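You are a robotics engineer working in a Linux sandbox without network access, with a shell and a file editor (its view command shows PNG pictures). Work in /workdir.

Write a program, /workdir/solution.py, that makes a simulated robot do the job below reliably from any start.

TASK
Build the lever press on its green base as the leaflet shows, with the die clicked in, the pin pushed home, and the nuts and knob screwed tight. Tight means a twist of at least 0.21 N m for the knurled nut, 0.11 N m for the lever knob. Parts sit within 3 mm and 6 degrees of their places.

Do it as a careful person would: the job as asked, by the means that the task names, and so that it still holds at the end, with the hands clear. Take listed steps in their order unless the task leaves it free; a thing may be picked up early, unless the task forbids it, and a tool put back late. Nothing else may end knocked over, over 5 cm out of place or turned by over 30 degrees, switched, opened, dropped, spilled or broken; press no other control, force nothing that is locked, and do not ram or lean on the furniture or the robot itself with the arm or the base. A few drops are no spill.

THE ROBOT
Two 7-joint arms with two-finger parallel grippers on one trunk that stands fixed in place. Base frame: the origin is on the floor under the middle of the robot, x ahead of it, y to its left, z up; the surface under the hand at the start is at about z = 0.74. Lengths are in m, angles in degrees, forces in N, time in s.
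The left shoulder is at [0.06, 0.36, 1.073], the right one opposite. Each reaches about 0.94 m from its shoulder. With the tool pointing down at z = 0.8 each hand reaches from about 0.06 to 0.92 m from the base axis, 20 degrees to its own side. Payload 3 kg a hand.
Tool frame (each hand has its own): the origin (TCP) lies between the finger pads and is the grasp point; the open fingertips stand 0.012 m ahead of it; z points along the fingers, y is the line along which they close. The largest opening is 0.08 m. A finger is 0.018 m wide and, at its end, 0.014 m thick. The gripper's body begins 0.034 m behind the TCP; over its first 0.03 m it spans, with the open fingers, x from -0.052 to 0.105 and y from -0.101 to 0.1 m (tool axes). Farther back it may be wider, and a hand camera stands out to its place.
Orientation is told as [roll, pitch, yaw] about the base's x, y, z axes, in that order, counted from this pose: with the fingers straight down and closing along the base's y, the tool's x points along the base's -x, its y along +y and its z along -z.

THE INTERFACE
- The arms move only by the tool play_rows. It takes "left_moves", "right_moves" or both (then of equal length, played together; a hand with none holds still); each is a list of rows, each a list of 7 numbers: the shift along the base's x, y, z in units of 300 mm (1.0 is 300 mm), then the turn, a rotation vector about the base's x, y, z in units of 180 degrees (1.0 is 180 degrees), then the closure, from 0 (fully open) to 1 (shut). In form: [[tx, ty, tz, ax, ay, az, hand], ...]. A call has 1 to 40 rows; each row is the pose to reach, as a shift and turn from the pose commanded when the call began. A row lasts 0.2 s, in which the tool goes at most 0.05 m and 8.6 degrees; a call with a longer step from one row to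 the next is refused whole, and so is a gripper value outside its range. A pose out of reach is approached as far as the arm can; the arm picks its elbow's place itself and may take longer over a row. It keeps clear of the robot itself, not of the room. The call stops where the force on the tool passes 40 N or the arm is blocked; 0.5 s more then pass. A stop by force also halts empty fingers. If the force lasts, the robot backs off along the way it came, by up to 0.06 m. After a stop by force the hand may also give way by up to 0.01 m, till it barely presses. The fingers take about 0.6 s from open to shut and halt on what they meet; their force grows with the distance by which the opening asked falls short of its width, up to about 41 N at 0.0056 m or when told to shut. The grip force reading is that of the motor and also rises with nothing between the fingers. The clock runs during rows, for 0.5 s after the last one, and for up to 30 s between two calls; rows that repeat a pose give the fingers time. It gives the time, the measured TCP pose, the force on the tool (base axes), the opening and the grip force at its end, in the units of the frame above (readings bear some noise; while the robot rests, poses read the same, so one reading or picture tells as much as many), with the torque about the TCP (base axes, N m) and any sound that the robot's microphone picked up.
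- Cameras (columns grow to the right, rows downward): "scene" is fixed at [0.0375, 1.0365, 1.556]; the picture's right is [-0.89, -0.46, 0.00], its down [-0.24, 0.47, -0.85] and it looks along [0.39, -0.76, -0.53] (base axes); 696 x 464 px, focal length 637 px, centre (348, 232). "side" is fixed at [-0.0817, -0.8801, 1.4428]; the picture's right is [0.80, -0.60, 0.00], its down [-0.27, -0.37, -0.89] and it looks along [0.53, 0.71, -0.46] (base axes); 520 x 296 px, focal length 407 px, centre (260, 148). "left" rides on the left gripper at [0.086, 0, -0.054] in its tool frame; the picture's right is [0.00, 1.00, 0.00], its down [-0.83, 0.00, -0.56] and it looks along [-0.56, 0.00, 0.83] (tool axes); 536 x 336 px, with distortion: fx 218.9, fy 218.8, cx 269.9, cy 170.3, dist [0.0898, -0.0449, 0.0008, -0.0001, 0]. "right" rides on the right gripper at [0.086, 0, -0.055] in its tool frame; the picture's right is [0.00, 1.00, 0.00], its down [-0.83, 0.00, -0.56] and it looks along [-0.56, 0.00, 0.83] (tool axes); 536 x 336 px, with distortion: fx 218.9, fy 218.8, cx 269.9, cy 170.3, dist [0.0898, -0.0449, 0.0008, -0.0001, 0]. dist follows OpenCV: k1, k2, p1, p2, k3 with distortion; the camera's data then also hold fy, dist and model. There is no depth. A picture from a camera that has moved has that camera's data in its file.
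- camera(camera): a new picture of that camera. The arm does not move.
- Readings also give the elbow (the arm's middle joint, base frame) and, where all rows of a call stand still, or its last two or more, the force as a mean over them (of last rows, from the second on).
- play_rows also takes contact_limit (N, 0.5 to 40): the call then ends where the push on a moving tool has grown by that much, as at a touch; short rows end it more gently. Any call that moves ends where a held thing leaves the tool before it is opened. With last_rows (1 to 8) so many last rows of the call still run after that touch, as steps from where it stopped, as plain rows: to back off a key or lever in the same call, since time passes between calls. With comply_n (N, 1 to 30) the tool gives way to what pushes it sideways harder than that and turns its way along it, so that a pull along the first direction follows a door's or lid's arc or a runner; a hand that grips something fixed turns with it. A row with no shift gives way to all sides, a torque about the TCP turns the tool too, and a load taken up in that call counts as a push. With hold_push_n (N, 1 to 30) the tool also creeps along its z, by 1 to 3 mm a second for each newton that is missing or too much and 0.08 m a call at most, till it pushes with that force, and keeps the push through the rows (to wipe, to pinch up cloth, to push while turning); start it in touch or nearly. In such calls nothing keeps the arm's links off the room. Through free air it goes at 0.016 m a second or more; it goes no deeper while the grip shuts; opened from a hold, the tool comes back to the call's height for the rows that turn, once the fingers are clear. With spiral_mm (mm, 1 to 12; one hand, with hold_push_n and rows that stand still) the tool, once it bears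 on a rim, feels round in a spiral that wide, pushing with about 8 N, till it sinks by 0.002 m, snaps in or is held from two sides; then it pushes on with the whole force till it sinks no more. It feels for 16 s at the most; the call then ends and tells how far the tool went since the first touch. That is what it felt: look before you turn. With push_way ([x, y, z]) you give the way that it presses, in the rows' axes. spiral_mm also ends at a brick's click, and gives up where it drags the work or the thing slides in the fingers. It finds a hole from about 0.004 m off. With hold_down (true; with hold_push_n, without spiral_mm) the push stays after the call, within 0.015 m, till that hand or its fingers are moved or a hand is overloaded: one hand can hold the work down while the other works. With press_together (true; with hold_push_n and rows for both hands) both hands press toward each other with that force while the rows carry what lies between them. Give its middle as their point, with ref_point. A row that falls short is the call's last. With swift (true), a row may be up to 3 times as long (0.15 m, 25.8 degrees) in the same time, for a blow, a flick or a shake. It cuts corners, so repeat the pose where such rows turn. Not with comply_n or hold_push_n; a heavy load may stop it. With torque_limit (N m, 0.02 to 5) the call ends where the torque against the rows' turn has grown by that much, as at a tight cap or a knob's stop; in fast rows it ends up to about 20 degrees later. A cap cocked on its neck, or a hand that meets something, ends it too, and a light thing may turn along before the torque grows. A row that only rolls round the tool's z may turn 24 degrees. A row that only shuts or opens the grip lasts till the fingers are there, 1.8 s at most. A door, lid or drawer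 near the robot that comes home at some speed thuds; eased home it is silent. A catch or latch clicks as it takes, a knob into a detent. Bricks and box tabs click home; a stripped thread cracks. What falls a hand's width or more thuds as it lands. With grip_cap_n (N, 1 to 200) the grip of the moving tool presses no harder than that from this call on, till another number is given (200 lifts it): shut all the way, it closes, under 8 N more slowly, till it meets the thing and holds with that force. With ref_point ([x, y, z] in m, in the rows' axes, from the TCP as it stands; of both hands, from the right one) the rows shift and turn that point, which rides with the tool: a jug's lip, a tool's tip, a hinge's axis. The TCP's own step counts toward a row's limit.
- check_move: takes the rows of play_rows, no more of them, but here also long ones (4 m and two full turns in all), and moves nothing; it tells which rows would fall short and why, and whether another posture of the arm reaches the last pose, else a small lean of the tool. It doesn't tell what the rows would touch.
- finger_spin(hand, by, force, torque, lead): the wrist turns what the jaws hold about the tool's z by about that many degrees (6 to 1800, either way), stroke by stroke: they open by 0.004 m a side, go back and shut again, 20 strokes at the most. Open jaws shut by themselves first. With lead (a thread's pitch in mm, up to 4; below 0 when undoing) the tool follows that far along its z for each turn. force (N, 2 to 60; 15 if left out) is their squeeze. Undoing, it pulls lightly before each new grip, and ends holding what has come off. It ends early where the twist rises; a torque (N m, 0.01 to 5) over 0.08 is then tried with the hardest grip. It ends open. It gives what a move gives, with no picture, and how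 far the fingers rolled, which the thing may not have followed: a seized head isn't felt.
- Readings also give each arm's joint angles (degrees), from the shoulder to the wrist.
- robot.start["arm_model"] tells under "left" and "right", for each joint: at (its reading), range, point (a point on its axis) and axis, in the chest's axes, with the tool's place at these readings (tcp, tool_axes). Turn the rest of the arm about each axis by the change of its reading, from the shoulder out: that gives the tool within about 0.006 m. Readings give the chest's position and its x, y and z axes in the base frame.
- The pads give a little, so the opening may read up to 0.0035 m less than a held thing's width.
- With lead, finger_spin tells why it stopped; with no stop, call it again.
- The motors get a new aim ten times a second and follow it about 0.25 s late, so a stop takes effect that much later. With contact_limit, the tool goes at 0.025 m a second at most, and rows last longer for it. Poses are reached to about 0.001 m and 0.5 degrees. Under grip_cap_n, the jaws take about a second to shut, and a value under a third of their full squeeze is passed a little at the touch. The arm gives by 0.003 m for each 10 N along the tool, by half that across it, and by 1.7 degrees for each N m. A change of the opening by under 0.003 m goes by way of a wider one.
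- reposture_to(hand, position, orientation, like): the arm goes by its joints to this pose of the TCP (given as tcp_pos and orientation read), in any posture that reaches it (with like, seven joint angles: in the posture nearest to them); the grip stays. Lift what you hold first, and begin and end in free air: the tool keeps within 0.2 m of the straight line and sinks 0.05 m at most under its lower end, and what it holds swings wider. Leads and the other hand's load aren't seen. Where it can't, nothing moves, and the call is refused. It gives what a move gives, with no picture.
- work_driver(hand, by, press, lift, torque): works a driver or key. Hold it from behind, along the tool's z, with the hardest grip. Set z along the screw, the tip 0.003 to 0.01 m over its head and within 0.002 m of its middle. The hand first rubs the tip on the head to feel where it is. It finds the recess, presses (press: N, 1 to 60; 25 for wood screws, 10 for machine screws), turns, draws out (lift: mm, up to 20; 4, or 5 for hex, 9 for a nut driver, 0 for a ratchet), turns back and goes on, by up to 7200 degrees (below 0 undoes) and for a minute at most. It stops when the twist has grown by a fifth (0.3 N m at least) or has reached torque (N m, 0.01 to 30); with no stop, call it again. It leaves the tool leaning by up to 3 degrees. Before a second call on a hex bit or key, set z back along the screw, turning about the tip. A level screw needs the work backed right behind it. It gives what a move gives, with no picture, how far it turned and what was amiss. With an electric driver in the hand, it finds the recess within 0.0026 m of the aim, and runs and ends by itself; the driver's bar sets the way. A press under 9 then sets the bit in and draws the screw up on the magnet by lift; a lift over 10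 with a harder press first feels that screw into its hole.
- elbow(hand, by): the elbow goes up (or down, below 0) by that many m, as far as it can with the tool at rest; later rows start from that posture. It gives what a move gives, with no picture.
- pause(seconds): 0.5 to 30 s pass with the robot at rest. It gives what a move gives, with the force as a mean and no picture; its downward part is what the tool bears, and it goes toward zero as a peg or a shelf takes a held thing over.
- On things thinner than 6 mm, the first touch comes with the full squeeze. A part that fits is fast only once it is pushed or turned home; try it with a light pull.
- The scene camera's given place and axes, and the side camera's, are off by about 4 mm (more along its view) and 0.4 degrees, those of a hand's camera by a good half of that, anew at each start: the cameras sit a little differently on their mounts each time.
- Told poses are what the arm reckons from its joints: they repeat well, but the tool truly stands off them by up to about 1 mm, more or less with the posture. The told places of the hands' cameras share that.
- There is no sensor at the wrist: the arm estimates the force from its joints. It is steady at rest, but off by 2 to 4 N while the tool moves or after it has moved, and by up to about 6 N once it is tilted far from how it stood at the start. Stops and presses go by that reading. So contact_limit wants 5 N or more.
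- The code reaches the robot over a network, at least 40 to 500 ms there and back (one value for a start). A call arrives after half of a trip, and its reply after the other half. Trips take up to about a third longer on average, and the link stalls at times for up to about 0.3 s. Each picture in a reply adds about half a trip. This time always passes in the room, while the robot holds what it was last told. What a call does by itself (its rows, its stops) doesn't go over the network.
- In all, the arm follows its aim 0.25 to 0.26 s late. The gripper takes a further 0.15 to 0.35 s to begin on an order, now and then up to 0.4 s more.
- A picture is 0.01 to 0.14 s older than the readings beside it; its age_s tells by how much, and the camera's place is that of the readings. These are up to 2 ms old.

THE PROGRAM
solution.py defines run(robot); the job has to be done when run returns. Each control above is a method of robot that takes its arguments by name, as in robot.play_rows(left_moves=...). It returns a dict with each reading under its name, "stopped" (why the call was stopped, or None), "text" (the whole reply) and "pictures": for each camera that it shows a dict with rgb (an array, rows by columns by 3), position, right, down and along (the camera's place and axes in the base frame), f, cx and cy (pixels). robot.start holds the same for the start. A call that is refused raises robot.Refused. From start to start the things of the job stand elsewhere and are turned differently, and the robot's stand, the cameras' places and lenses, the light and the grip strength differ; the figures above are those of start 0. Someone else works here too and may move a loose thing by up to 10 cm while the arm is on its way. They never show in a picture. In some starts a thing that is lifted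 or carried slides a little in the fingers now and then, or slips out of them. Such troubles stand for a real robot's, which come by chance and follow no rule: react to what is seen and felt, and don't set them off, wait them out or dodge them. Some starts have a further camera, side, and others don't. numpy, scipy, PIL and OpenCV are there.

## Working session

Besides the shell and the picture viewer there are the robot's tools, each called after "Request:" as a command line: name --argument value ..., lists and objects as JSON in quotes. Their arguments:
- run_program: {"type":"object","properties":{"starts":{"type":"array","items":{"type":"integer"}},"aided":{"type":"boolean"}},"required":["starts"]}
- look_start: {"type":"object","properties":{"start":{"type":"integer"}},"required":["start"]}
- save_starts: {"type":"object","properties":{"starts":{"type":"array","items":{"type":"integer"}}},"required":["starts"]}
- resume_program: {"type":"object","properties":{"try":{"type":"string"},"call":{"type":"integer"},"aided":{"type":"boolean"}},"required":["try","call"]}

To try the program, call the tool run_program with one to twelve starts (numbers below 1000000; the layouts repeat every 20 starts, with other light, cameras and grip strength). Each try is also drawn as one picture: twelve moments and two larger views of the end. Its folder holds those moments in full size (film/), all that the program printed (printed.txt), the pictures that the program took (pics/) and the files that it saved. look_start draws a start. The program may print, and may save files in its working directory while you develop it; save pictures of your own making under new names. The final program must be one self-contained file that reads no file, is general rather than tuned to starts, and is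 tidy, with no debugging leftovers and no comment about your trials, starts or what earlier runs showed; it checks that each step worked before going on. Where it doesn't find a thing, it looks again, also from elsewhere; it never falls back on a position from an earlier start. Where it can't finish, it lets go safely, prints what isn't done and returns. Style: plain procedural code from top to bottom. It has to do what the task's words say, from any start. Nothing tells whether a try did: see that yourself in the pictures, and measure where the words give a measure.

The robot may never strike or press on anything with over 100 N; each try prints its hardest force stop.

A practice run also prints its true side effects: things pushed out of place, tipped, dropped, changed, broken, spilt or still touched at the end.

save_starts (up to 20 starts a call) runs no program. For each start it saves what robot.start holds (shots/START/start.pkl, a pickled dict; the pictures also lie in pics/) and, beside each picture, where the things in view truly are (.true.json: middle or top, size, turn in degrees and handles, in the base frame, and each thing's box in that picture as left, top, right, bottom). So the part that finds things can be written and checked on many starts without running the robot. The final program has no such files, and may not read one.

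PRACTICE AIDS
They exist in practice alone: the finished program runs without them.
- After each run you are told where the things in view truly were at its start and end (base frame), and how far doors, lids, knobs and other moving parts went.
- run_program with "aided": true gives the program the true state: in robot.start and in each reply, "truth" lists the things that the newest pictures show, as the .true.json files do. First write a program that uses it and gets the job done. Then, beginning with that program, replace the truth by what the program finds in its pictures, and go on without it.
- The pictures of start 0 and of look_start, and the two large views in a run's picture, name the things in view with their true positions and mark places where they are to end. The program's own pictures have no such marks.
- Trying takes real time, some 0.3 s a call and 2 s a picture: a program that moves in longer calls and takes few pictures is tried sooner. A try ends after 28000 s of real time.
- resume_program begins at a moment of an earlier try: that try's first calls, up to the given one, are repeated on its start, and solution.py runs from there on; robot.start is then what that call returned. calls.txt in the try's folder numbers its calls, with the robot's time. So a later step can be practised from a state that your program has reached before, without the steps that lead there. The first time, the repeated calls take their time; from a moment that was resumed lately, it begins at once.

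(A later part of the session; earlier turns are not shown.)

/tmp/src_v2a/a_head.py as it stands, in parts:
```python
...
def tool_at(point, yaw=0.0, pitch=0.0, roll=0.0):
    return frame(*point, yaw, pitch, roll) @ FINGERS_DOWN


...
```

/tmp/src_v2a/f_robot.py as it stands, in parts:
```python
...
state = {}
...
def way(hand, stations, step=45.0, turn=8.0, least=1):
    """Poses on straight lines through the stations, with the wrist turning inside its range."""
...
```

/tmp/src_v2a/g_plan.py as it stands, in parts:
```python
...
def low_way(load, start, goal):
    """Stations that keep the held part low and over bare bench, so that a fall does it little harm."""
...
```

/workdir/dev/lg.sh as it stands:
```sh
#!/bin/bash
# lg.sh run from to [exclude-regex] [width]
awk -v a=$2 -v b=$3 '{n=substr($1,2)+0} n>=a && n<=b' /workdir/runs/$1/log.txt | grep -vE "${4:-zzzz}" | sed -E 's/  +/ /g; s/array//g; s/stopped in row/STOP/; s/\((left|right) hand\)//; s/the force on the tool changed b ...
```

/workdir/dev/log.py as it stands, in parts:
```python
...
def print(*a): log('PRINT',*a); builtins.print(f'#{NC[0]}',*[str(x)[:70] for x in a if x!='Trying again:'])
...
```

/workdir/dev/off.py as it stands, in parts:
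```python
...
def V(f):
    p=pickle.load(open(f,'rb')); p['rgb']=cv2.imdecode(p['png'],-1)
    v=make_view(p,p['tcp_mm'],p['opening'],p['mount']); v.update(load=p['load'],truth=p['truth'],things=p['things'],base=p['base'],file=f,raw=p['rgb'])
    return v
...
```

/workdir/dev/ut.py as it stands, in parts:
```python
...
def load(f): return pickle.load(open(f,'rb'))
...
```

```bash
cd /workdir && grep -E "LIES|PRINT" runs/021_start44/log.txt | cut -c1-250; sed -n 255,262p runs/021_start44/calls.txt | cut -c1-1500
```

```text
#259 PRINT Trying again: the left hand was stopped
#260 PRINT Trying again: the punch slipped out of the fingers
#297 LIES punch 4 views at [-205.1 -171.1   48. ] score 0.16 (array([-221.6, -127.6,   40.1]), array([0., 0.]), 0) [[-107.0, -97.0, 8.0, 144.0, 90]] 10 s
#310 LIES punch 4 views at [-256.7 -301.8   34. ] score 0.11 (array([-278.3, -266.5,   20.9]), array([90.1, 90. ]), 1) [[-107.0, -97.0, 8.0, 144.0, 90]] 9 s
#323 LIES punch 4 views at [-129.6 -126.1    7. ] score 0.13 (array([-186.6, -135.7,   48.1]), array([0., 0.]), 0) [[-107.0, -97.0, 8.0, 144.0, 90]] 12 s
#356 LIES punch 4 views at [-206.   -94.5   40. ] score 0.19 (array([-208.8, -160.4,   47.9]), array([-0.,  0.]), 0) [[-107.0, -97.0, 8.0, 144.0, 90]] 11 s
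#370 LIES punch 4 views at [-112.1  -87.3    7. ] score 0.17 (array([ -98.9, -131.3,   20.9]), array([135.5,  90. ]), 1) [[-107.0, -97.0, 8.0, 144.0, 90]] 12 s
#383 LIES punch 4 views at [156.4 208.7  34. ] score 0.30 (array([218.1, 190.8,   7. ]), array([-3., 90.]), 1) [[-107.0, -97.0, 8.0, 144.0, 90]] 12 s
#415 LIES punch 4 views at [161.5 -54.3  48. ] score 0.28 (array([183. ,  -6.7,  20.9]), array([84.2, 90. ]), 1) [[-107.0, -97.0, 8.0, 144.0, 90]] 10 s
#427 LIES punch 4 views at [139.9 103.9  48. ] score 0.33 (array([179. ,  75. ,  20.9]), array([70.6, 90. ]), 1) [[-107.0, -97.0, 8.0, 144.0, 90]] 11 s
#440 LIES punch 4 views at [165.9 133.5  34. ] score 0.14 (array([218.6, 115.4,  48. ]), array([-0.,  0.]), 0) [[-107.0, -97.0, 8.0, 144.0, 90]] 10 s
#463 LIES punch 4 views at [  40.6 -390.6   34. ] score 0.25 (array([  77.9, -456.5,    7.2]), array([-98.5,  90. ]), 1) [[-107.0, -97.0, 8.0, 144.0, 90]] 11 s
#476 LIES punch 4 views at [  31.6 -337.7   48. ] score 0.14 (array([ -26.9, -410.2,   48. ]), array([0., 0.]), 0) [[-107.0, -97.0, 8.0, 144.0, 90]] 11 s
#489 LIES punch 4 views at [  35.3 -359.7   40. ] score 0.26 (array([  45. , -414.9,   12.2]), array([-3.3, 77.3]), 3) [[-107.0, -97.0, 8.0, 144.0, 90]] 11 s
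#511 LIES punch 4 views at [ -84.8 -370.6   48. ] score 0.25 (array([-122.4, -440.1,    7. ]), array([75.3, 90. ]), 1) [[-107.0, -97.0, 8.0, 144.0, 90]] 12 s
#524 LIES punch 4 views at [ -85.4 -401.9   40. ] score 0.18 (array([-120.2, -443.7,   21.1]), array([104.9,  90. ]), 1) [[-107.0, -97.0, 8.0, 144.0, 90]] 11 s
#537 LIES punch 4 views at [ -85.6 -426.8   34. ] score 0.23 (array([ -96.3, -414.9,   14.9]), array([178.3, 104.8]), 3) [[-107.0, -97.0, 8.0, 144.0, 90]] 11 s
#589 LIES punch 4 views at [-261.3 -219.9   40. ] score 0.26 (array([-225.5, -197.1,   48.2]), array([-0.,  0.]), 0) [[-107.0, -97.0, 8.0, 144.0, 90]] 11 s
#602 LIES punch 4 views at [-120.4 -460.6    7. ] score 0.20 (array([ -96.2, -420.3,   18.4]), array([162. , 111.6]), 3) [[-107.0, -97.0, 8.0, 144.0, 90]] 12 s
#615 LIES punch 4 views at [-125.5 -438.3   21. ] score 0.21 (array([-121.1, -463. ,   39.8]), array([0., 0.]), 0) [[-107.0, -97.0, 8.0, 144.0, 90]] 11 s
#663 LIES punch 4 views at [-264.2 -460.5   34. ] score 0.07 (array([-303.2, -432.5,    7. ]), array([-7.9, 90. ]), 1) [[-107.0, -97.0, 8.0, 144.0, 90]] 10 s
#676 LIES punch 4 views at [-249.1  218.1   34. ] score 0.21 (array([-267.3,  168.8,    7.1]), array([-90.2,  90. ]), 1) [[-107.0, -97.0, 8.0, 144.0, 90]] 11 s
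#689 LIES punch 4 views at [ 254.2 -340.5   34. ] score 0.40 (array([ 316.5, -346. ,   39.9]), array([-0.,  0.]), 0) [[-107.0, -97.0, 8.0, 144.0, 90]] 8 s
#692 PRINT Stopped: the punch was not found. Not fitted: punch, bridge, washer, washer, nut, nut, lever, pin, knob
255 467.5 s play_rows
256 467.8 s camera
257 470.2 s play_rows
258 470.5 s camera
259 473.2 s play_rows
260 475.4 s play_rows
261 477.0 s play_rows
262 479.6 s play_rows
```

```bash
cd /workdir && cat dev/off.py && cat dev/show.py && cat dev/lies.py && grep "^#259   play" runs/021_start44/log.txt; ls runs/021_start44 | head -50; ls runs/021_start44/film
```

```text
import os; os.environ['OMP_NUM_THREADS']='1'; os.environ['OPENBLAS_NUM_THREADS']='1'
import sys,glob,pickle,time
sys.path.insert(0,'/workdir/dev')
from ut import load,save,grid
for f in sorted(glob.glob('/workdir/src/*.py')): exec(compile(open(f).read(),f,'exec'))
np.set_printoptions(precision=2,suppress=True,linewidth=170)
def mkview(f,mount=None):
    p=load(f); h=p.get('hand') or ('left' if 'left' in os.path.basename(f) else 'right')
    v=make_view(p,p['tcp'][0]*1000,p['read'][h+'_grip_width']*1000 if 'read' in p else 80,NOMINAL_MOUNT if mount is None else mount[h])
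    v['hand']=h; v['thing']=p.get('thing'); v['truth']=p.get('truth'); v['B']=p.get('B'); v['file']=f
    return v
def overlay(v,items,k=4,pad=10,wh=None,others=(),gain=True):
    uv=np.vstack([project(v,outline(v,s,p,others)[0]) if not isinstance(s,np.ndarray) else project(v,s) for s,p in items])
    if len(uv)==0: return np.zeros((10,10,3),np.uint8)
    lo=(uv.min(0)-pad).astype(int); hi=(uv.max(0)+pad).astype(int)
    if wh: lo=((lo+hi)/2-np.array(wh)/2).astype(int); hi=lo+wh
    g=min(2,230/np.percentile(v['rgb'][max(lo[1],0):hi[1],max(lo[0],0):hi[0]],98)) if gain else 1
    M=np.array([[k,0,(0.5-lo[0])*k-0.5],[0,k,(0.5-lo[1])*k-0.5]],float)
    im=np.clip(cv2.warpAffine(v['rgb']*np.float32(g),M,tuple(((hi-lo)*k).astype(int)),flags=cv2.INTER_CUBIC),0,255).astype(np.uint8)
    for q in np.round((uv-lo+0.5)*k-1).astype(int): cv2.rectangle(im,tuple(q),tuple(q+1),(255,0,255),-1)
    return np.ascontiguousarray(im[::-1,::-1])
def rectify(v,pose,xs,ys,res):
    x,y=np.meshgrid(np.arange(xs[0],xs[1],res),np.arange(ys[1],ys[0],-res))
    px=project(v,apply(pose,np.stack([x,y,0*x],-1)))
    return sample(v['rgb'],px,cv2.INTER_CUBIC),sample(v['mask'],px)
def ruled(im,xs,ys,res,step=5):
    im=np.clip(im*min(2.2,240/np.percentile(im,98)),0,255).astype(np.uint8).copy()
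    for x in range(int(np.ceil(xs[0]/step))*step,int(xs[1]),step):
        for y in range(int(np.ceil(ys[0]/step))*step,int(ys[1]),step):
            cv2.circle(im,(round((x-xs[0])/res),round((ys[1]-y)/res)),1 if x%10==0 and y%10==0 else 0,(0,255,255),-1)
        if x%10==0: cv2.putText(im,str(x),(round((x-xs[0])/res)-8,10),0,0.35,(255,255,255),1)
    for y in range(int(np.ceil(ys[0]/10))*10,int(ys[1]),10): cv2.putText(im,str(y),(0,round((ys[1]-y)/res)+4),0,0.35,(255,255,255),1)
    return im
def truepose(t):
    k=t['name'].split()[-1]; c=np.array(t['centre'])*1000; z=t['foot_top_z'][0]*1000
    if k=='bar': return frame(c[0],c[1],z,t['yaw']+90)
    if k=='bridge': return frame(c[0],c[1],z,t['yaw']+90)@frame(x=-15)
    if k=='lever': return frame(c[0],c[1],z,t['yaw']+90)
    if k=='pin': return frame(c[0],c[1],z,t['yaw']+90)@frame(y=-16.5)
    return frame(c[0],c[1],z)
def V(f):
    p=pickle.load(open(f,'rb')); p['rgb']=cv2.imdecode(p['png'],-1)
    v=make_view(p,p['tcp_mm'],p['opening'],p['mount']); v.update(load=p['load'],truth=p['truth'],things=p['things'],base=p['base'],file=f,raw=p['rgb'])
    return v
def views_of(run,lo=0,hi=99999): return [f for f in sorted(glob.glob(f'/workdir/runs/{run}/v*.pkl')) if lo<=int(f[-8:-4])<=hi]
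import sys; sys.path.insert(0,'/workdir/dev')
from ut import *
import pickle,cv2
# show.py out cols scale [crop x0,y0,x1,y1|-] files...   (hand pictures are turned upright)
out,cols,scale,crop=sys.argv[1],int(sys.argv[2]),float(sys.argv[3]),sys.argv[4]
ims=[]
for f in sys.argv[5:]:
    im=(lambda p: p['rgb'] if 'rgb' in p else cv2.imdecode(p['png'],-1))(pickle.load(open(f,'rb'))) if f.endswith('pkl') else np.array(Image.open(f).convert('RGB'))
    hand=im.shape[:2]==(336,536)
    if crop!='-':
        a=list(map(int,crop.split(','))); im=im[a[1]:a[3],a[0]:a[2]]
    if hand: im=im[::-1,::-1]
    im=np.clip(im*(min(2.0,225/np.percentile(im,99))),0,255).astype(np.uint8)
    ims.append(np.ascontiguousarray(im))
save(out,grid(ims,cols,scale))
exec(open('/workdir/dev/off.py').read())
import re
for run in sys.argv[2:]:
    ims=[]
    for l in open(f'runs/{run}/log.txt'):
        m=re.match(r'#\d+ VIEWS (\w+) (\d+) (\d+) \[(.*)\]',l)
        if not m: continue
        k,lo,hi,p=m[1],int(m[2])+1,int(m[3]),np.array(m[4].split(),float)
        if sys.argv[1]!='all' and k not in sys.argv[1].split(','): continue
        views=[V(f) for f in views_of(run,lo,hi)]
        B=views[0]['base']; state.update(base=B,bench=B[2,3],things=[],stands=[]); note('base',B,True)
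        T=sorted([t for v in views for t in v['truth'] if t['name'].endswith(k)],key=lambda t:size(np.array(t['centre'][:2])*1000-p[:2]))[:1]
        t=time.time(); sc,pose=how_it_lies(views,k,p+(6,-5,0))
        if pose is None: print(run,k,None); continue
        print(run[-2:],k,'%.2f'%sc,'tilt',round(tilt_of(pose)),'rank',rank_of(k,pose),[((np.array(x['centre'])*1000-middle_of(SHAPES[k],pose)).round(1),x['tilt']) for x in T],'%ds'%(time.time()-t),flush=True)
        ims+=[overlay(v,[(SHAPES[k],pose)],k=2,wh=(110,90)) for v in views[1:3]]
    save(f'v/lies{run[-2:]}.png',grid(ims,6))
#259   play l 17 {} t 473.2 [-129.8  -43.4   80.7] [-0.5, -0.2, -52.1] F [0.4, 1.7, -2.5] Mz 0.01 w 13.0 0.0 stops so far: 1, the hardest at 40 N stopped in row 6 (left hand): the force on the tool passed its limit at 40 N (the readings are from  [27.2, 30.1, 4.5, 117.3, -3.2, 32.8, -18.4]
calls.txt
film
film.png
log.txt
pics
printed.txt
s0075_die.pkl
s0075_plan.pkl
s0099_plan.pkl
s0099_seat.pkl
s0119_plan.pkl
s0119_seat.pkl
s0139_plan.pkl
s0139_spring.pkl
s0162_plan.pkl
s0162_spring.pkl
s0183_bar.pkl
s0183_plan.pkl
s0204_buffer.pkl
s0204_plan.pkl
s0227_buffer.pkl
s0227_plan.pkl
s0248_plan.pkl
s0248_punch.pkl
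solution.py
v0004.pkl
v0008.pkl
v0011.pkl
v0014.pkl
v0017.pkl
v0020.pkl
v0023.pkl
v0026.pkl
v0029.pkl
v0032.pkl
v0035.pkl
v0038.pkl
v0041.pkl
v0045.pkl
v0048.pkl
v0051.pkl
v0054.pkl
v0057.pkl
v0060.pkl
v0063.pkl
v0066.pkl
v0069.pkl
v0072.pkl
v0075.pkl
v0078.pkl
00_0s.png
01_38s.png
02_75s.png
03_157s.png
04_227s.png
05_325s.png
06_448s.png
07_618s.png
08_806s.png
09_1018s.png
10_1201s.png
11_1356s.png
```

```bash
cd /workdir && cat > /tmp/t1.py <<'E'
exec(open('/workdir/dev/off.py').read())
s=pickle.load(open('runs/021_start44/s0248_plan.pkl','rb')); state.update(s)
B=state['base'][:3,3]
print([(t['kind'],(t['pose'][:3,3]-B).round()) for t in state['things'] if not t['fitted']])
v=V('runs/021_start44/v0258.pkl'); L=v['load']; state['things']=v['things']
L['thing']=[t for t in state['things'] if t['kind']=='punch'][0]
goal=tool_at(B+(0,0,136),-52)
st=low_way(L,v['tool'],goal)
for p in way('left',[v['tool'],*st,goal],28): print((p[:3,3]-B).round())
E
python /tmp/t1.py; python dev/show.py v/a.png 2 1.3 - runs/021_start44/v0251.pkl runs/021_start44/v0258.pkl runs/021_start44/v0266.pkl runs/021_start44/v0367.pkl; ls runs/021_start44/v02[5-9]* runs/021_start44/v03[0-7]* | tr '\n' ' ' | sed 's/runs.021_start44.//g'
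```

```text
[('knob', array([-204., -268.,    0.])), ('nut', array([  10., -160.,    0.])), ('nut', array([-184., -348.,    0.])), ('washer', array([-202., -189.,   18.])), ('bridge', array([ 104., -113.,    0.])), ('lever', array([  -4., -267.,    0.])), ('washer', array([-208., -139.,   18.])), ('pin', array([ -91., -150.,    0.])), ('punch', array([-198.,  -66.,    6.]))]
[-197.  -66.   94.]
[-175.  -58.   94.]
[-153.  -51.   94.]
[-131.  -44.   92.]
[-131.  -44.   66.]
[-109.  -36.   66.]
[-109.  -36.   86.]
[-88. -29.  86.]
[-66. -22.  86.]
[-66. -22.  94.]
[-44. -15.  94.]
[-44. -15. 115.]
[-44. -15. 136.]
[-22.  -7. 136.]
[  0.   0. 136.]
[  0.   0. 136.]
v0251.pkl v0253.pkl v0256.pkl v0258.pkl v0266.pkl v0269.pkl v0272.pkl v0275.pkl v0278.pkl v0281.pkl v0284.pkl v0288.pkl v0291.pkl v0294.pkl v0297.pkl v0301.pkl v0304.pkl v0307.pkl v0310.pkl v0314.pkl v0317.pkl v0320.pkl v0323.pkl v0327.pkl v0330.pkl v0333.pkl v0336.pkl v0339.pkl v0342.pkl v0346.pkl v0350.pkl v0353.pkl v0356.pkl v0361.pkl v0364.pkl v0367.pkl v0370.pkl v0374.pkl v0377.pkl 
```

View /workdir/v/a.png

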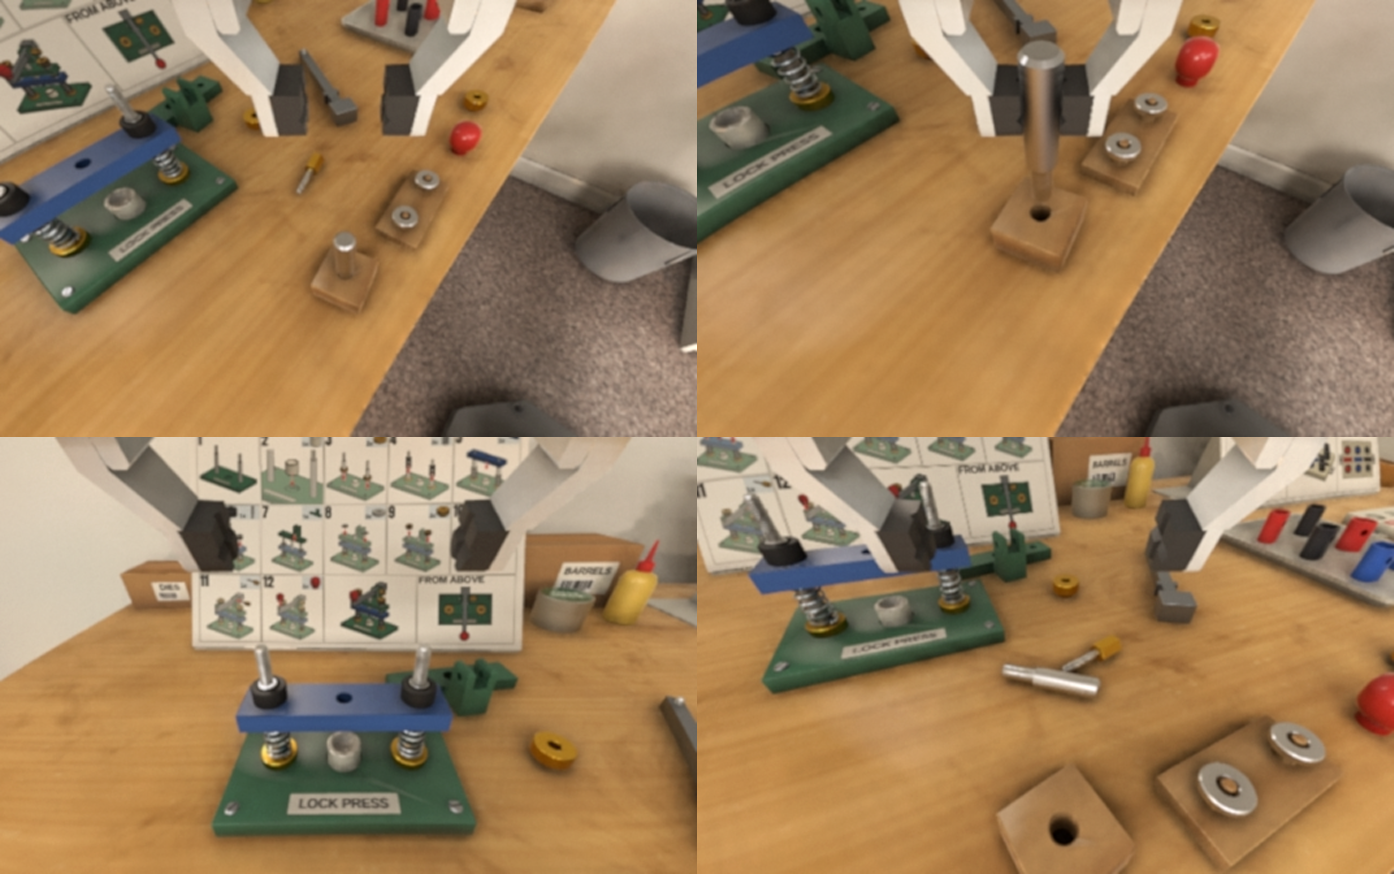

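```bash
cd /workdir && dev/lg.sh 021_start45 185 345 'zzz' 250 | cut -c1-260 | head -70
```

```text
#186 PLAN spring left final cost 4.8 pick [-129.5 162.1 26 -46 180 ] put [0.1 48 79 -64.1 180 ] gripcost 0.0 1.2 s [20 -10 -42 127 -8 61 -38.]
#191 play l 2 {'cl': 8} t 298.2 [-128 161.8 26.1] [0.1, -0.2, -46.2] F [-0.3, -0.8, -0.8] Mz -0.03 w 31.3 0.0
#193 took [0.3 0 0.2 0 0.2 0 ] w 18.0 scores [np.float64(0.63), np.float64(0.63), np.float64(0.65)] [[-129.0, 163.0, 17.0, 86.0, 0], [-232.0, 181.0, 17.0, -87.0, 0]]
#194 play l 2 {'cl': 15} t 301.4 [-128 161.4 42.3] [0.1, -0.2, -46.2] F [-0.7, 0.4, -1.6] Mz -0.06 w 18.0 34.5
#195 held spring [0 0 0 0 0.] near [0 0 0 -0.] scores 0.83 0.83 w 18.0 (([0.7, 0.2, -1.4]), 0)
#195 way 12 z [52, 75, 86, 145, 146] 0.2 s
#196 play l 16 {} t 304.4 [-57.8 100.2 75.4] [-0.2, -0.2, -56.1] F [0.0, 0.1, -1.2] Mz -0.14 w 0.0 24.6 STOP 8 : the held thing left the tool; the commanded pose is now the measured o [38.7, 30.9, -11.3, 117.7, 11.5, 32.3, -36.9]
#196 PRINT Trying again: the spring slipped out of the fingers
#198 play l 2 {'cl': 20} t 308.5 [-58.1 100.8 115.3] [-0.2, -0.2, -56.0] F [0.1, 0.3, -0.8] Mz -0.1 w 8.1 0.0
#208 CHECK spring None home 0.03 [0.3 0.1 0.6 0 0 0 ] raised 0.07 [0.2 1.1 61.6] [[-132.0, 167.0, 9.0, -23.0, 90], [-232.0, 181.0, 17.0, -87.0, 0]]
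#233 LIES spring 4 views at [88.6 -219.7 23 ] score 0.25 (([94.7, -237.6, 23 ]), ([-98.2, 90 ]), 1) [[-132.0, 167.0, 9.0, -23.0, 90], [-232.0, 181.0, 17.0, -87.0, 0]] 7 s
#246 LIES spring 4 views at [-210.3 -174.9 9 ] score 0.29 (([-194.2, -162.2, 14.6]), ([-170.7, 46.7]), 3) [[-132.0, 167.0, 9.0, -23.0, 90], [-232.0, 181.0, 17.0, -87.0, 0]] 6 s
#259 LIES spring 4 views at [-197.5 -145.7 31 ] score 0.17 (([-198.1, -111.1, 9.1]), ([-146.6, 90 ]), 1) [[-132.0, 167.0, 9.0, -23.0, 90], [-232.0, 181.0, 17.0, -87.0, 0]] 6 s
#290 LIES spring 4 views at [-132.8 166.5 9 ] score 0.60 (([-132.7, 166.9, 9 ]), ([-113., 90.]), 1) [[-132.0, 167.0, 9.0, -23.0, 90], [-232.0, 181.0, 17.0, -87.0, 0]] 6 s
#291 PLAN spring left final cost 4.8 pick [-232.4 182.2 26 -46 180 ] put [0.1 48 79 -64.1 180 ] gripcost 0.0 1.0 s [42 12 -15 140 -4 28 81.]
#296 play l 2 {'cl': 8} t 462.5 [-232.5 180.6 25.6] [0.0, 0.0, -46.1] F [0.0, -0.1, -0.2] Mz 0.24 w 30.7 0.0
#298 took [0.3 0 -0.9 0 0 0 ] w 17.4 scores [np.float64(0.66), np.float64(0.69), np.float64(0.68)] [[-132.0, 167.0, 9.0, -23.0, 90], [-233.0, 181.0, 17.0, -87.0, 0]]
#299 play l 2 {'cl': 15} t 465.4 [-232.2 180.5 41.7] [0.0, 0.0, -46.1] F [-0.2, 0.2, -2.0] Mz 0.01 w 17.4 34.2
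#300 held spring [0 0 0 0 0.] near [0 0 0 -0.] scores 0.85 0.85 w 17.4 (([-0.9, 0.3, 0.1]), 0)
#300 way 22 z [36, 38, 42, 86, 143, 145] 0.2 s
#303 held spring [0 0 0 0 0.] near [0 0 0 0.] scores 0.69 0.69 w 17.4 (([0.3, 0.7, 0.5]), 0)
#304 lineup [-0.4 -0.5 0.2 0 0 -0.1] 0.84
#305 play l 20 {'cl': 6} t 479.2 [0 47.1 107.6] [-0.2, 0.1, -64.0] F [-0.9, -0.2, -0.5] Mz 0.05 w 17.4 34.5
#306 play l 21 {'cl': 6} t 484.0 [0.2 47 78.4] [0.1, 0.0, -64.3] F [-1.4, -0.5, -1.1] Mz 0.16 w 17.4 33.6
#311 CHECK spring 0.0 home 0.46 [0.1 -0.6 0.2 0 0 0 ] raised 0.39 [-1 -0.4 3.4] [[-132.0, 167.0, 9.0, -23.0, 90], [0.0, 47.0, 39.0, -103.0, 0]]
#312 PLAN spring left final cost 12.5 pick [-136.2 158.7 15.9 -113 138 ] put [-0.1 -48 79 1.9 132 ] gripcost 0.0 56.1 s [65 30 -33 124 2 10 37.]
#318 play l 2 {'cl': 8} t 532.4 [-138.7 156.8 15.7] [0.0, 42.2, -116.9] F [-1.2, -1.9, 0.8] Mz -0.05 w 31.3 0.0
#320 took [-4.4 0 5.1 0 -0.2 0 ] w 17.4 scores [np.float64(0.52), np.float64(0.53), np.float64(0.43)] [[-133.0, 168.0, 9.0, -30.0, 91], [0.0, 47.0, 39.0, -103.0, 0]]
#321 play l 2 {'cl': 15} t 535.2 [-138.5 156.6 31.8] [0.0, 42.2, -117.4] F [-2.0, -0.9, -1.0] Mz -0.12 w 17.4 33.5
#322 held spring [0 0 0 0 0.] near [0 0.1 0 0 ] scores 0.69 0.68 w 17.4 (([3.7, 0.7, 2.6]), 91)
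#322 way 32 z [31, 32, 33, 34, 35, 36, 37, 38, 39, 40, 41, 52, 63, 122, 146] 0.4 s
#325 held spring [0 0 0 0 0.] near [-0.1 -0.4 -0.1 0 ] scores 0.49 0.5 w 17.4 (([3.1, -0.2, 2.3]), 178)
#326 lineup [-0.2 0.1 -0.1 0 0 0 ] 0.75
#327 play l 20 {'cl': 6} t 554.2 [-6.4 -48.4 108.6] [0.3, -48.0, 1.5] F [-0.5, 0.0, 0.8] Mz -0.01 w 17.4 33.8
#328 play l 21 {'cl': 6} t 558.9 [-6.9 -48.5 79.1] [0.3, -48.0, 1.5] F [2.7, -0.4, 2.8] Mz 0.16 w 17.4 33.9
#331 play l 20 {} t 563.2 [-40.7 -47.6 227.8] [-0.6, -47.9, 2.0] F [0.9, -0.2, 0.6] Mz -0.03 w 24.4 0.0 left hand out of reach, approached as far as the arm can: row 4 (row 4: joint 5, 6 at its end (1 is [76.4, 50.2, -40.6, 76.3, 164.1, -32.7, -111.2
#331 PRINT Trying again: the left hand cannot get out of the way
#332 play l 16 {} t 564.0 [-42 -47.2 238.6] [-0.8, -48.4, 1.7] F [0.5, 0.0, 0.6] Mz -0.06 w 24.4 0.1 left hand out of reach, approached as far as the arm can: row 1 (row 1: joint 5, 6 at its end (1 is [76.9, 48.8, -40.8, 77.3, 163.1, -32.5, -111.1]
#332 PRINT Trying again: the left hand cannot get out of the way
#333 play l 16 {} t 566.3 [-77.2 217.8 284.5] [-0.3, -28.3, -7.9] F [-0.8, -0.7, 0.3] Mz 0.26 w 24.4 0.0 left hand out of reach, approached as far as the arm can: row 8 (row 8: joint 5, 6 at its end (1 is [7.8, 10.5, 14.6, 110.5, 163.7, -32.6, -154.8
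#333 PRINT Trying again: the left hand cannot get out of the way
#334 play l 10 {} t 567.4 [-79.7 229.9 284.1] [-0.4, -27.8, -7.8] F [-0.1, -0.6, 0.7] Mz 0.1 w 24.4 0.0 left hand out of reach, approached as far as the arm can: row 2 (row 2: joint 5, 6 at its end (1 is [3.9, 9.9, 16.9, 111.4, 164.9, -32.6, -157.1]
#334 PRINT Trying again: the left hand cannot get out of the way
#335 play l 10 {} t 568.5 [-81.6 240.2 284.1] [-0.4, -27.7, -8.3] F [-0.1, 0.3, -0.1] Mz -0.1 w 24.4 0.0 left hand out of reach, approached as far as the arm can: row 2 (row 2: joint 5, 6 at its end (1 is [-3.0, 9.3, 22.8, 112.5, 164.8, -32.3, -158.8
#335 PRINT Trying again: the left hand cannot get out of the way
#336 play l 10 {} t 569.6 [-83.9 250.7 284 ] [-0.4, -27.2, -8.8] F [0.3, -0.8, 0.3] Mz 0.04 w 24.4 0.2 left hand out of reach, approached as far as the arm can: row 2 (row 2: joint 5, 6 at its end (1 is [-11.1, 9.1, 29.8, 113.2, 164.8, -32.6, -160.6]
#336 PRINT Trying again: the left hand cannot get out of the way
#337 play l 10 {} t 570.8 [-84.8 253.6 284.1] [-0.3, -27.3, -8.7] F [0.5, -0.5, 1.4] Mz 0.11 w 24.4 0.1 left hand out of reach, approached as far as the arm can: row 2 (row 2: joint 5, 6 at its end (1 is [-12.7, 9.0, 31.2, 113.5, 164.8, -32.5, -160.9
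#337 PRINT Trying again: the left hand cannot get out of the way
#338 play l 10 {} t 571.8 [-85 255.2 284.2] [-0.4, -27.3, -8.8] F [0.1, -0.2, 0.1] Mz -0.05 w 24.4 0.1 left hand out of reach, approached as far as the arm can: row 2 (row 2: joint 5, 6 at its end (1 is [-13.9, 9.0, 32.2, 113.7, 164.8, -32.4, -161.1]
#338 PRINT Trying again: the left hand cannot get out of the way
#339 play l 10 {} t 572.8 [-85 258 285.2] [-0.4, -27.3, -8.8] F [0.6, 0.4, 0.5] Mz -0.06 w 24.4 0.1 left hand out of reach, approached as far as the arm can: row 2 (row 2: joint 5, 6 at its end (1 is [-15.7, 8.9, 33.7, 113.8, 164.8, -32.5, -161.5]
#339 PRINT Trying again: the left hand cannot get out of the way
#340 play l 10 {} t 573.8 [-85.7 260.5 284.6] [-0.3, -27.2, -9.3] F [0.0, -0.1, 0.2] Mz 0.0 w 24.4 0.1 left hand out of reach, approached as far as the arm can: row 2 (row 2: joint 5, 6 at its end (1 is [-18.7, 8.9, 36.5, 114.0, 164.8, -32.4, -162.3]
#340 PRINT Trying again: the left hand cannot get out of the way
#341 play l 10 {} t 574.8 [-86.4 262.7 284.8] [-0.3, -27.3, -9.3] F [0.3, -0.4, -0.2] Mz -0.03 w 24.4 0.0 left hand out of reach, approached as far as the arm can: row 2 (row 2: joint 5, 6 at its end (1 is [-20.3, 8.8, 37.8, 114.3, 164.8, -32.3, -162
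#341 PRINT Trying again: the left hand cannot get out of the way
#342 play l 9 {} t 575.8 [-85.9 264.7 284.5] [-0.4, -27.2, -9.3] F [0.0, -0.8, -1.1] Mz 0.0 w 24.4 0.0 left hand out of reach, approached as far as the arm can: row 2 (row 2: joint 5, 6 at its end (1 is [-21.2, 8.9, 38.5, 114.3, 164.8, -32.3, -162.8]
#342 PRINT Stopped: the left hand cannot get out of the way Not fitted: spring, bar, buffer, buffer, punch, bridge, washer, washer, nut, nut, lever, pin, knob
#342 END cpu 154 t 575.8
```

```bash
cd /workdir && dev/lg.sh 021_start38 430 900 '\{\} t.*so far: [0-9]+, the hardest at [0-9]+ N \[' 280 | head -90
```

```text
#432 PLAN nut right final cost 0.6 pick [-41.2 -138.6 17 46 180 ] put [0 -48 126 50 180.] gripcost 0.0 0.5 s [-2 39 29 117 -28 21 -16.]
#437 play r 2 {'cl': 8} t 762.5 [-40.4 -138 17.3] [-0.3, -0.1, 46.3] F [-0.9, -0.2, 0.3] Mz -0.01 w 40.6 0.0
#439 took [0.4 0 -0.9 0 0.1 0 ] w 26.3 scores [np.float64(0.75), np.float64(0.82), np.float64(0.82)] [[-41.0, -138.0, 8.0, 153.0, 0], [0.0, 48.0, 110.0, -49.0, 0]]
#440 play r 2 {'cl': 15} t 765.6 [-39.9 -138.1 33.4] [-0.3, -0.1, 45.8] F [-0.7, -0.1, 0.6] Mz -0.12 w 26.3 21.6
#441 held nut [0 0 0 0 0.] near [0 0.1 0 0 ] scores 0.77 0.77 w 26.3 (([1 , -0.2, 0.9]), 0)
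#441 way 15 z [28, 33, 64, 75, 131, 137] 0.3 s
#442 play r 21 {} t 771.1 [-1.8 -49.1 136.5] [-0.2, 0.0, 49.7] F [0.3, -0.5, 0.1] Mz -0.1 w 0.0 14.9 heard: thud STOP 21 : the held thing left the tool; the commanded pose is now the measured [10.3, 45.4, 30.8, 87.1, -26.7, 54.8, -0.6]
#442 PRINT heard: thud
#442 PRINT Trying again: the nut slipped out of the fingers
#444 play r 2 {'cl': 20} t 774.9 [-2.1 -48.8 177 ] [-0.2, 0.0, 49.7] F [2.1, -0.2, 0.0] Mz -0.35 w 8.1 0.1
#454 CHECK nut None home 0.12 [-0.4 -0.1 -1 0 0 0 ] raised 0.03 [-1 0.1 3.6] [[-29.0, -99.0, 8.0, 177.0, 180], [0.0, 48.0, 110.0, -49.0, 0]]
#480 LIES nut 4 views at [-28.5 -99.5 8 ] score 0.72 (([-28.2, -98.5, 8.5]), ([-0., 180.]), 2) [[-29.0, -99.0, 8.0, 177.0, 180], [0.0, 48.0, 110.0, -49.0, 0]] 11 s
#482 check left hand would fall short: row 4, 5 (row 4: the arm is stretched; short by 0.008 m and 1.0 degrees; another posture of the arm reaches the last pose)
#483 check left hand would fall short: row 4, 5 (row 4: the arm is stretched; short by 0.008 m and 1.0 degrees; another posture of the arm reaches the last pose)
#484 PLAN nut left RELAY cost 50.0 pick [-28.2 -98.5 15.6 -98 132 ] put [-141.4 192.9 49.9 -30 138 ] gripcost 0.0 26.6 s [-1 -8 -21 128 -4 60 -41.]
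#485 play l 21 {} t 866.6 [-40.3 -176.3 107.6] [-0.2, 47.6, -98.3] F [2.6, -1.2, 1.9] Mz 0.29 w 40.0 0.0 left hand out of reach, approached as far as the arm can: row 20 (row 20: the arm is stretched; shor [55.1, 80.8, -20.8, 25.2, -16.0, 105.9, -52.6]
#486 play l 2 {} t 867.4 [-41.5 -175.8 97.4] [-0.3, 47.7, -98.4] F [2.1, -1.6, -1.0] Mz 0.45 w 40.0 0.1 left hand out of reach, approached as far as the arm can: row 1 (row 1: the arm is stretched; short [55.7, 80.7, -21.7, 27.2, -14.9, 104.5, -52.1]
#487 play l 2 {} t 868.2 [-41.8 -175.3 93.9] [0.3, 48.1, -97.9] F [2.2, -1.8, 0.3] Mz 0.25 w 40.0 0.0 left hand out of reach, approached as far as the arm can: row 1 (row 1: the arm is stretched; short [55.8, 81.5, -22.5, 26.3, -14.4, 104.6, -51.9]
#487 PRINT Trying again: the left hand fell short of its goal
#488 play l 2 {'cl': 20} t 869.1 [-43.3 -176.8 94.7] [0.2, 48.0, -98.0] F [2.3, -1.2, 0.7] Mz 0.18 w 40.0 0.0 left hand out of reach, approached as far as the arm can: row 1 (row 1: the arm is stretched; short 
#490 PLAN nut left RELAY cost 55.3 pick [-28.2 -98.5 18 -101.6 131.7] put [-141.4 192.9 49.9 -30 138 ] gripcost 4.0 27.9 s [58 69 -22 34 -17 109 -56.]
#491 play l 6 {} t 900.6 [-40.2 -174.8 109.3] [-6.2, 47.9, -106.4] F [2.5, -1.4, 1.0] Mz 0.23 w 40.0 0.0 left hand out of reach, approached as far as the arm can: row 5 (row 5: the arm is stretched; short [58.2, 81.6, -32.4, 26.3, -5.6, 105.4, -60.2]
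#492 play l 2 {} t 901.4 [-40.5 -174.5 104.1] [-6.1, 47.8, -106.3] F [1.4, 0.3, 2.3] Mz 0.22 w 40.0 0.1 left hand out of reach, approached as far as the arm can: row 1 (row 1: the arm is stretched; short [57.2, 84.0, -33.3, 22.3, -4.4, 106.8, -60.2]
#493 PRINT Trying again: the left hand fell short of its goal
#494 play l 2 {'cl': 20} t 904.9 [-41 -174.8 89.4] [-5.6, 47.7, -105.8] F [1.8, -0.4, 0.5] Mz 0.2 w 40.0 0.0 left hand out of reach, approached as far as the arm can: row 1 (row 1: the arm is stretched; short 
#497 REPOSTURE left [51.0, -23.0, -68.9, 126.4, -23.9, 64.5, -25.3] -> [-22.3, -7.7, -1.1, 127.8, -0.5, 59.7, -43.0] None
#498 PLAN nut right RELAY cost 60.6 pick [-28.2 -98.5 18 -76.5 131.7] put [-36.7 -142.8 49.9 60 138 ] gripcost 4.0 29.3 s [-53 -9 29 128 5 60 -47.]
#504 play r 2 {'cl': 8} t 955.0 [-28.1 -99.4 17.8] [5.7, 48.1, -72.4] F [-0.4, -2.1, -1.0] Mz -0.08 w 40.8 0.0
#506 took [-13.5 0 12.6 0 -0.1 0 ] w 26.3 scores [np.float64(0.78), np.float64(0.73), np.float64(0.69)] [[-28.0, -99.0, 8.0, 176.0, 179], [0.0, 48.0, 110.0, -49.0, 0]]
#507 play r 2 {'cl': 15} t 958.0 [-28 -98.8 33.9] [5.7, 48.1, -72.4] F [-0.5, 0.7, -0.9] Mz 0.06 w 26.3 21.3
#508 held nut [0 0 0 0 0.] near [0 0 0 -0.] scores 0.75 0.75 w 26.3 (([-0.6, -0.4, -0.6]), 179)
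#508 way 35 z [30, 31, 32, 33, 34, 40, 46, 51, 64, 109] 0.4 s
#511 held nut [0 0 0 0 0.] near [0 0 0 -0.] scores 0.7 0.7 w 26.3 (([0.6, 0.2, 0 ]), 90)
#512 play r 14 {'cl': 6} t 972.4 [-45.1 -158.1 49.3] [0.2, -41.9, 59.9] F [-1.2, -1.2, 0.4] Mz -0.01 w 26.3 21.0
#516 REPOSTURE right [-117.2, 40.9, 105.8, 124.6, -40.8, 73.7, -13.2] -> [-25.9, -7.7, 2.3, 127.7, 0.4, 59.8, -43.7] None
#540 LIES nut 4 views at [-43.8 -147.8 13.5] score 0.63 (([-44.1, -148 , 13.5]), ([57.1, 90 ]), 1) [[-45.0, -148.0, 13.0, -32.0, 90], [0.0, 48.0, 110.0, -49.0, 0]] 10 s
#541 PLAN nut right RELAY cost 25.3 pick [-39.2 -140.4 13.5 57.1 180 ] put [-36.7 -142.8 13.5 60 180 ] gripcost 0.0 15.9 s [-5 32 34 114 -21 38 -50.]
#546 play r 2 {'cl': 8} t 1048.5 [-39.6 -140.4 13.7] [0.3, 0.1, 57.7] F [-0.5, -1.4, 1.4] Mz 0.0 w 40.6 0.1
#548 took [0.1 0 -0.6 0 -0.1 0 ] w 27.3 scores [np.float64(0.65), np.float64(0.69), np.float64(0.66)] [[-45.0, -148.0, 13.0, -32.0, 90], [0.0, 48.0, 110.0, -49.0, 0]]
#549 play r 2 {'cl': 15} t 1051.6 [-39.6 -140.2 30 ] [0.3, 0.0, 57.7] F [-0.2, -0.6, -0.7] Mz -0.28 w 27.3 20.4
#550 held nut [0 0 0 0 0.] near [0 0 0 0.] scores 0.78 0.79 w 27.3 (([0.4, 0 , 1.2]), 90)
#550 way 2 z [30] 0.2 s
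#552 held nut [0 0 0 0 0.] near [0 0.1 0 0 ] scores 0.77 0.77 w 27.3 (([0 , -0.7, 0.8]), 90)
#553 play r 14 {'cl': 6} t 1057.8 [-36.7 -142.6 13.6] [0.0, 0.2, 60.0] F [-1.0, -1.2, 2.3] Mz 0.06 w 27.3 21.1
#556 PLAN nut right RELAY cost 25.4 pick [-36.7 -142.8 13.5 60 180 ] put [-36.7 -142.8 13.5 60 180 ] gripcost 0.0 17.5 s [6 41 24 107 -26 38 -14.]
#561 play r 2 {'cl': 8} t 1085.6 [-36.3 -142.9 13.9] [0.0, -0.2, 60.0] F [1.0, -0.6, 1.0] Mz 0.0 w 40.3 0.1
#563 took [0.2 0 -0.2 0 0.2 0 ] w 27.0 scores [np.float64(0.65), np.float64(0.69), np.float64(0.65)] [[-41.0, -151.0, 13.0, -30.0, 90], [0.0, 48.0, 110.0, -49.0, 0]]
#564 play r 2 {'cl': 15} t 1088.6 [-36.6 -142.9 29.6] [0.0, -0.2, 60.0] F [0.4, -1.3, 0.1] Mz -0.16 w 27.0 21.1
#565 held nut [0 0 0 0 0.] near [0 0 0 0.] scores 0.78 0.78 w 27.0 (([0 , -0.6, 0.4]), 90)
#565 way 2 z [30] 0.2 s
#567 held nut [0 0 0 0 0.] near [0 0 0 0.] scores 0.79 0.78 w 27.0 (([0.1, -0.4, 0.2]), 90)
#568 play r 14 {'cl': 6} t 1095.0 [-36.3 -142.6 14 ] [0.0, -0.2, 60.0] F [0.8, -0.3, 0.8] Mz 0.03 w 27.0 21.2 STOP 14 : touch
#571 PLAN nut right RELAY cost 25.4 pick [-36.7 -142.8 13.5 60 180 ] put [-36.7 -142.8 13.5 60 180 ] gripcost 0.0 17.6 s [6 40 24 108 -26 37 -14.]
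#576 play r 2 {'cl': 8} t 1122.3 [-36.5 -142.8 14.1] [0.0, 0.2, 60.4] F [0.6, -1.1, 1.3] Mz -0.05 w 40.0 0.1
#578 took [-0.2 0 -0.1 0 -0.2 0 ] w 27.3 scores [np.float64(0.65), np.float64(0.68), np.float64(0.65)] [[-41.0, -151.0, 13.0, -30.0, 90], [0.0, 48.0, 110.0, -49.0, 0]]
#579 play r 2 {'cl': 15} t 1125.3 [-36.4 -142.3 30.4] [0.0, 0.2, 60.4] F [0.4, -1.0, 0.3] Mz -0.23 w 27.3 21.2
#580 held nut [0 0 0 0 0.] near [0 0 0 -0.] scores 0.79 0.79 w 27.3 (([0.2, -0.2, 0.1]), 90)
#580 way 2 z [30] 0.3 s
#582 held nut [0 0 0 0 0.] near [0 0.1 0 0 ] scores 0.78 0.78 w 27.3 (([0.1, 0 , 0.6]), 90)
#583 play r 14 {'cl': 6} t 1131.9 [-36.8 -143.1 14 ] [0.0, 0.2, 59.9] F [1.5, 0.5, 3.6] Mz 0.05 w 27.3 21.6
#584 play r 2 {} t 1132.9 [-36.9 -143 13.3] [0.0, 0.2, 59.9] F [0.6, -0.3, 0.5] Mz -0.06 w 33.3 0.0 stops so far: 1, the hardest at 40 N STOP 1 : the force on the tool passed its limit at 40 N (the readings are from [7.8, 45.8, 21.5, 105.7, -28.2, 34.0, -12.7]
#586 PLAN nut right RELAY cost 25.4 pick [-36.7 -142.8 13.5 60 180 ] put [-36.7 -142.8 13.5 60 180 ] gripcost 0.0 16.0 s [6 40 24 108 -26 38 -14.]
#591 play r 2 {'cl': 8} t 1157.3 [-35.7 -143.2 13.9] [0.0, -0.1, 59.6] F [0.1, -1.2, 1.2] Mz -0.05 w 40.3 0.1 stops so far: 1, the hardest at 40 N
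#593 took [0.4 0 -0.6 0 0.1 0 ] w 27.3 scores [np.float64(0.66), np.float64(0.67), np.float64(0.66)] [[-41.0, -151.0, 13.0, -31.0, 90], [0.0, 48.0, 110.0, -49.0, 0]]
#594 play r 2 {'cl': 15} t 1160.3 [-35.5 -143 29.9] [0.0, -0.1, 59.6] F [0.1, 0.1, 0.0] Mz -0.11 w 27.3 21.1 stops so far: 1, the hardest at 40 N
#595 held nut [0 0 0 0 0.] near [0 0 0 -0.] scores 0.77 0.77 w 27.3 (([-0.2, -0.5, 1.1]), 90)
#595 way 2 z [30] 0.3 s
#597 held nut [0 0 0 0 0.] near [0 0.1 0 0 ] scores 0.78 0.78 w 27.3 (([-0.3, 0.2, 1.1]), 90)
#598 play r 14 {'cl': 6} t 1167.1 [-36.2 -142.7 13.8] [0.0, -0.1, 60.1] F [0.2, -1.2, 1.6] Mz -0.13 w 27.3 21.3 stops so far: 1, the hardest at 40 N
#601 PLAN nut right RELAY cost 25.4 pick [-36.7 -142.8 13.5 60 180 ] put [-36.7 -142.8 13.5 60 180 ] gripcost 0.0 15.2 s [6 40 24 108 -26 37 -14.]
#606 play r 2 {'cl': 8} t 1192.3 [-36.1 -143 13.8] [0.1, 0.1, 60.1] F [1.3, -0.5, -0.8] Mz 0.1 w 40.3 0.0 stops so far: 1, the hardest at 40 N
#608 took [0.2 0 -0.7 0 -0.1 0 ] w 27.3 scores [np.float64(0.64), np.float64(0.67), np.float64(0.67)] [[-41.0, -151.0, 13.0, -30.0, 90], [0.0, 48.0, 110.0, -49.0, 0]]
#609 play r 2 {'cl': 15} t 1195.3 [-35.5 -142.7 30.4] [0.1, 0.1, 60.1] F [0.2, 0.4, 0.1] Mz -0.33 w 27.3 21.1 stops so far: 1, the hardest at 40 N
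#610 held nut [0 0 0 0 0.] near [0 0 0 -0.] scores 0.79 0.79 w 27.3 (([-0.6, -0.1, 0.7]), 90)
#610 way 2 z [30] 0.1 s
#612 held nut [0 0 0 0 0.] near [0 0 0 -0.] scores 0.77 0.76 w 27.3 (([-0.7, -0.2, 0.7]), 90)
#613 play r 14 {'cl': 6} t 1201.6 [-36.2 -142.5 13.9] [0.1, 0.1, 60.1] F [0.8, -0.3, 3.5] Mz -0.01 w 27.3 20.5 stops so far: 1, the hardest at 40 N
#614 play r 2 {} t 1202.6 [-36.8 -142.7 13 ] [0.0, 0.1, 60.2] F [0.5, -0.6, 1.1] Mz -0.24 w 33.3 0.1 stops so far: 2, the hardest at 40 N STOP 1 : the force on the tool passed its limit at 40 N (the readings are from [7.8, 45.9, 21.6, 105.6, -28.4, 34.0, -12.8]
#616 PLAN nut right RELAY cost 25.4 pick [-36.7 -142.8 13.5 60 180 ] put [-36.7 -142.8 13.5 60 180 ] gripcost 0.0 16.1 s [6 40 24 108 -26 37 -14.]
#621 play r 2 {'cl': 8} t 1227.2 [-35.5 -142.5 14 ] [-0.1, 0.0, 59.7] F [0.7, -0.3, 0.4] Mz -0.13 w 40.3 0.0 stops so far: 2, the hardest at 40 N
#623 took [0.5 0 -0.8 0 0 0 ] w 27.3 scores [np.float64(0.65), np.float64(0.68), np.float64(0.67)] [[-40.0, -150.0, 13.0, -30.0, 90], [0.0, 48.0, 110.0, -49.0, 0]]
#624 play r 2 {'cl': 15} t 1230.2 [-35.7 -141.9 29.8] [-0.1, 0.0, 59.7] F [-0.1, -0.5, 0.3] Mz -0.18 w 27.3 21.0 stops so far: 2, the hardest at 40 N
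#625 held nut [0 0 0 0 0.] near [0 0 0 0.] scores 0.78 0.78 w 27.3 (([0.2, 0.1, 0.2]), 90)
#625 way 2 z [30] 0.2 s
#627 held nut [0 0 0 0 0.] near [0 0 0 -0.] scores 0.78 0.78 w 27.3 (([-0.5, -0.1, 0.3]), 90)
#628 play r 14 {'cl': 6} t 1236.4 [-36.2 -142 13.8] [-0.1, 0.0, 59.7] F [-0.1, -0.9, 0.3] Mz -0.19 w 27.3 20.8 stops so far: 2, the hardest at 40 N STOP 14 : touch
#631 PLAN nut right RELAY cost 25.4 pick [-36.7 -142.8 13.5 60 180 ] put [-36.7 -142.8 13.5 60 180 ] gripcost 0.0 15.8 s [6 40 24 108 -26 37 -14.]
#636 play r 2 {'cl': 8} t 1262.3 [-35.7 -141.5 13.6] [-0.1, 0.1, 59.7] F [0.0, -0.4, -0.4] Mz 0.08 w 40.3 0.0 stops so far: 2, the hardest at 40 N
#638 took [0.4 0 -0.1 0 -0.1 0 ] w 27.3 scores [np.float64(0.64), np.float64(0.69), np.float64(0.62)] [[-41.0, -150.0, 13.0, -30.0, 90], [0.0, 48.0, 110.0, -49.0, 0]]
#639 play r 2 {'cl': 15} t 1265.4 [-35.8 -142.1 29.7] [0.0, 0.0, 59.7] F [0.3, 0.9, -0.2] Mz -0.22 w 27.3 21.0 stops so far: 2, the hardest at 40 N
```

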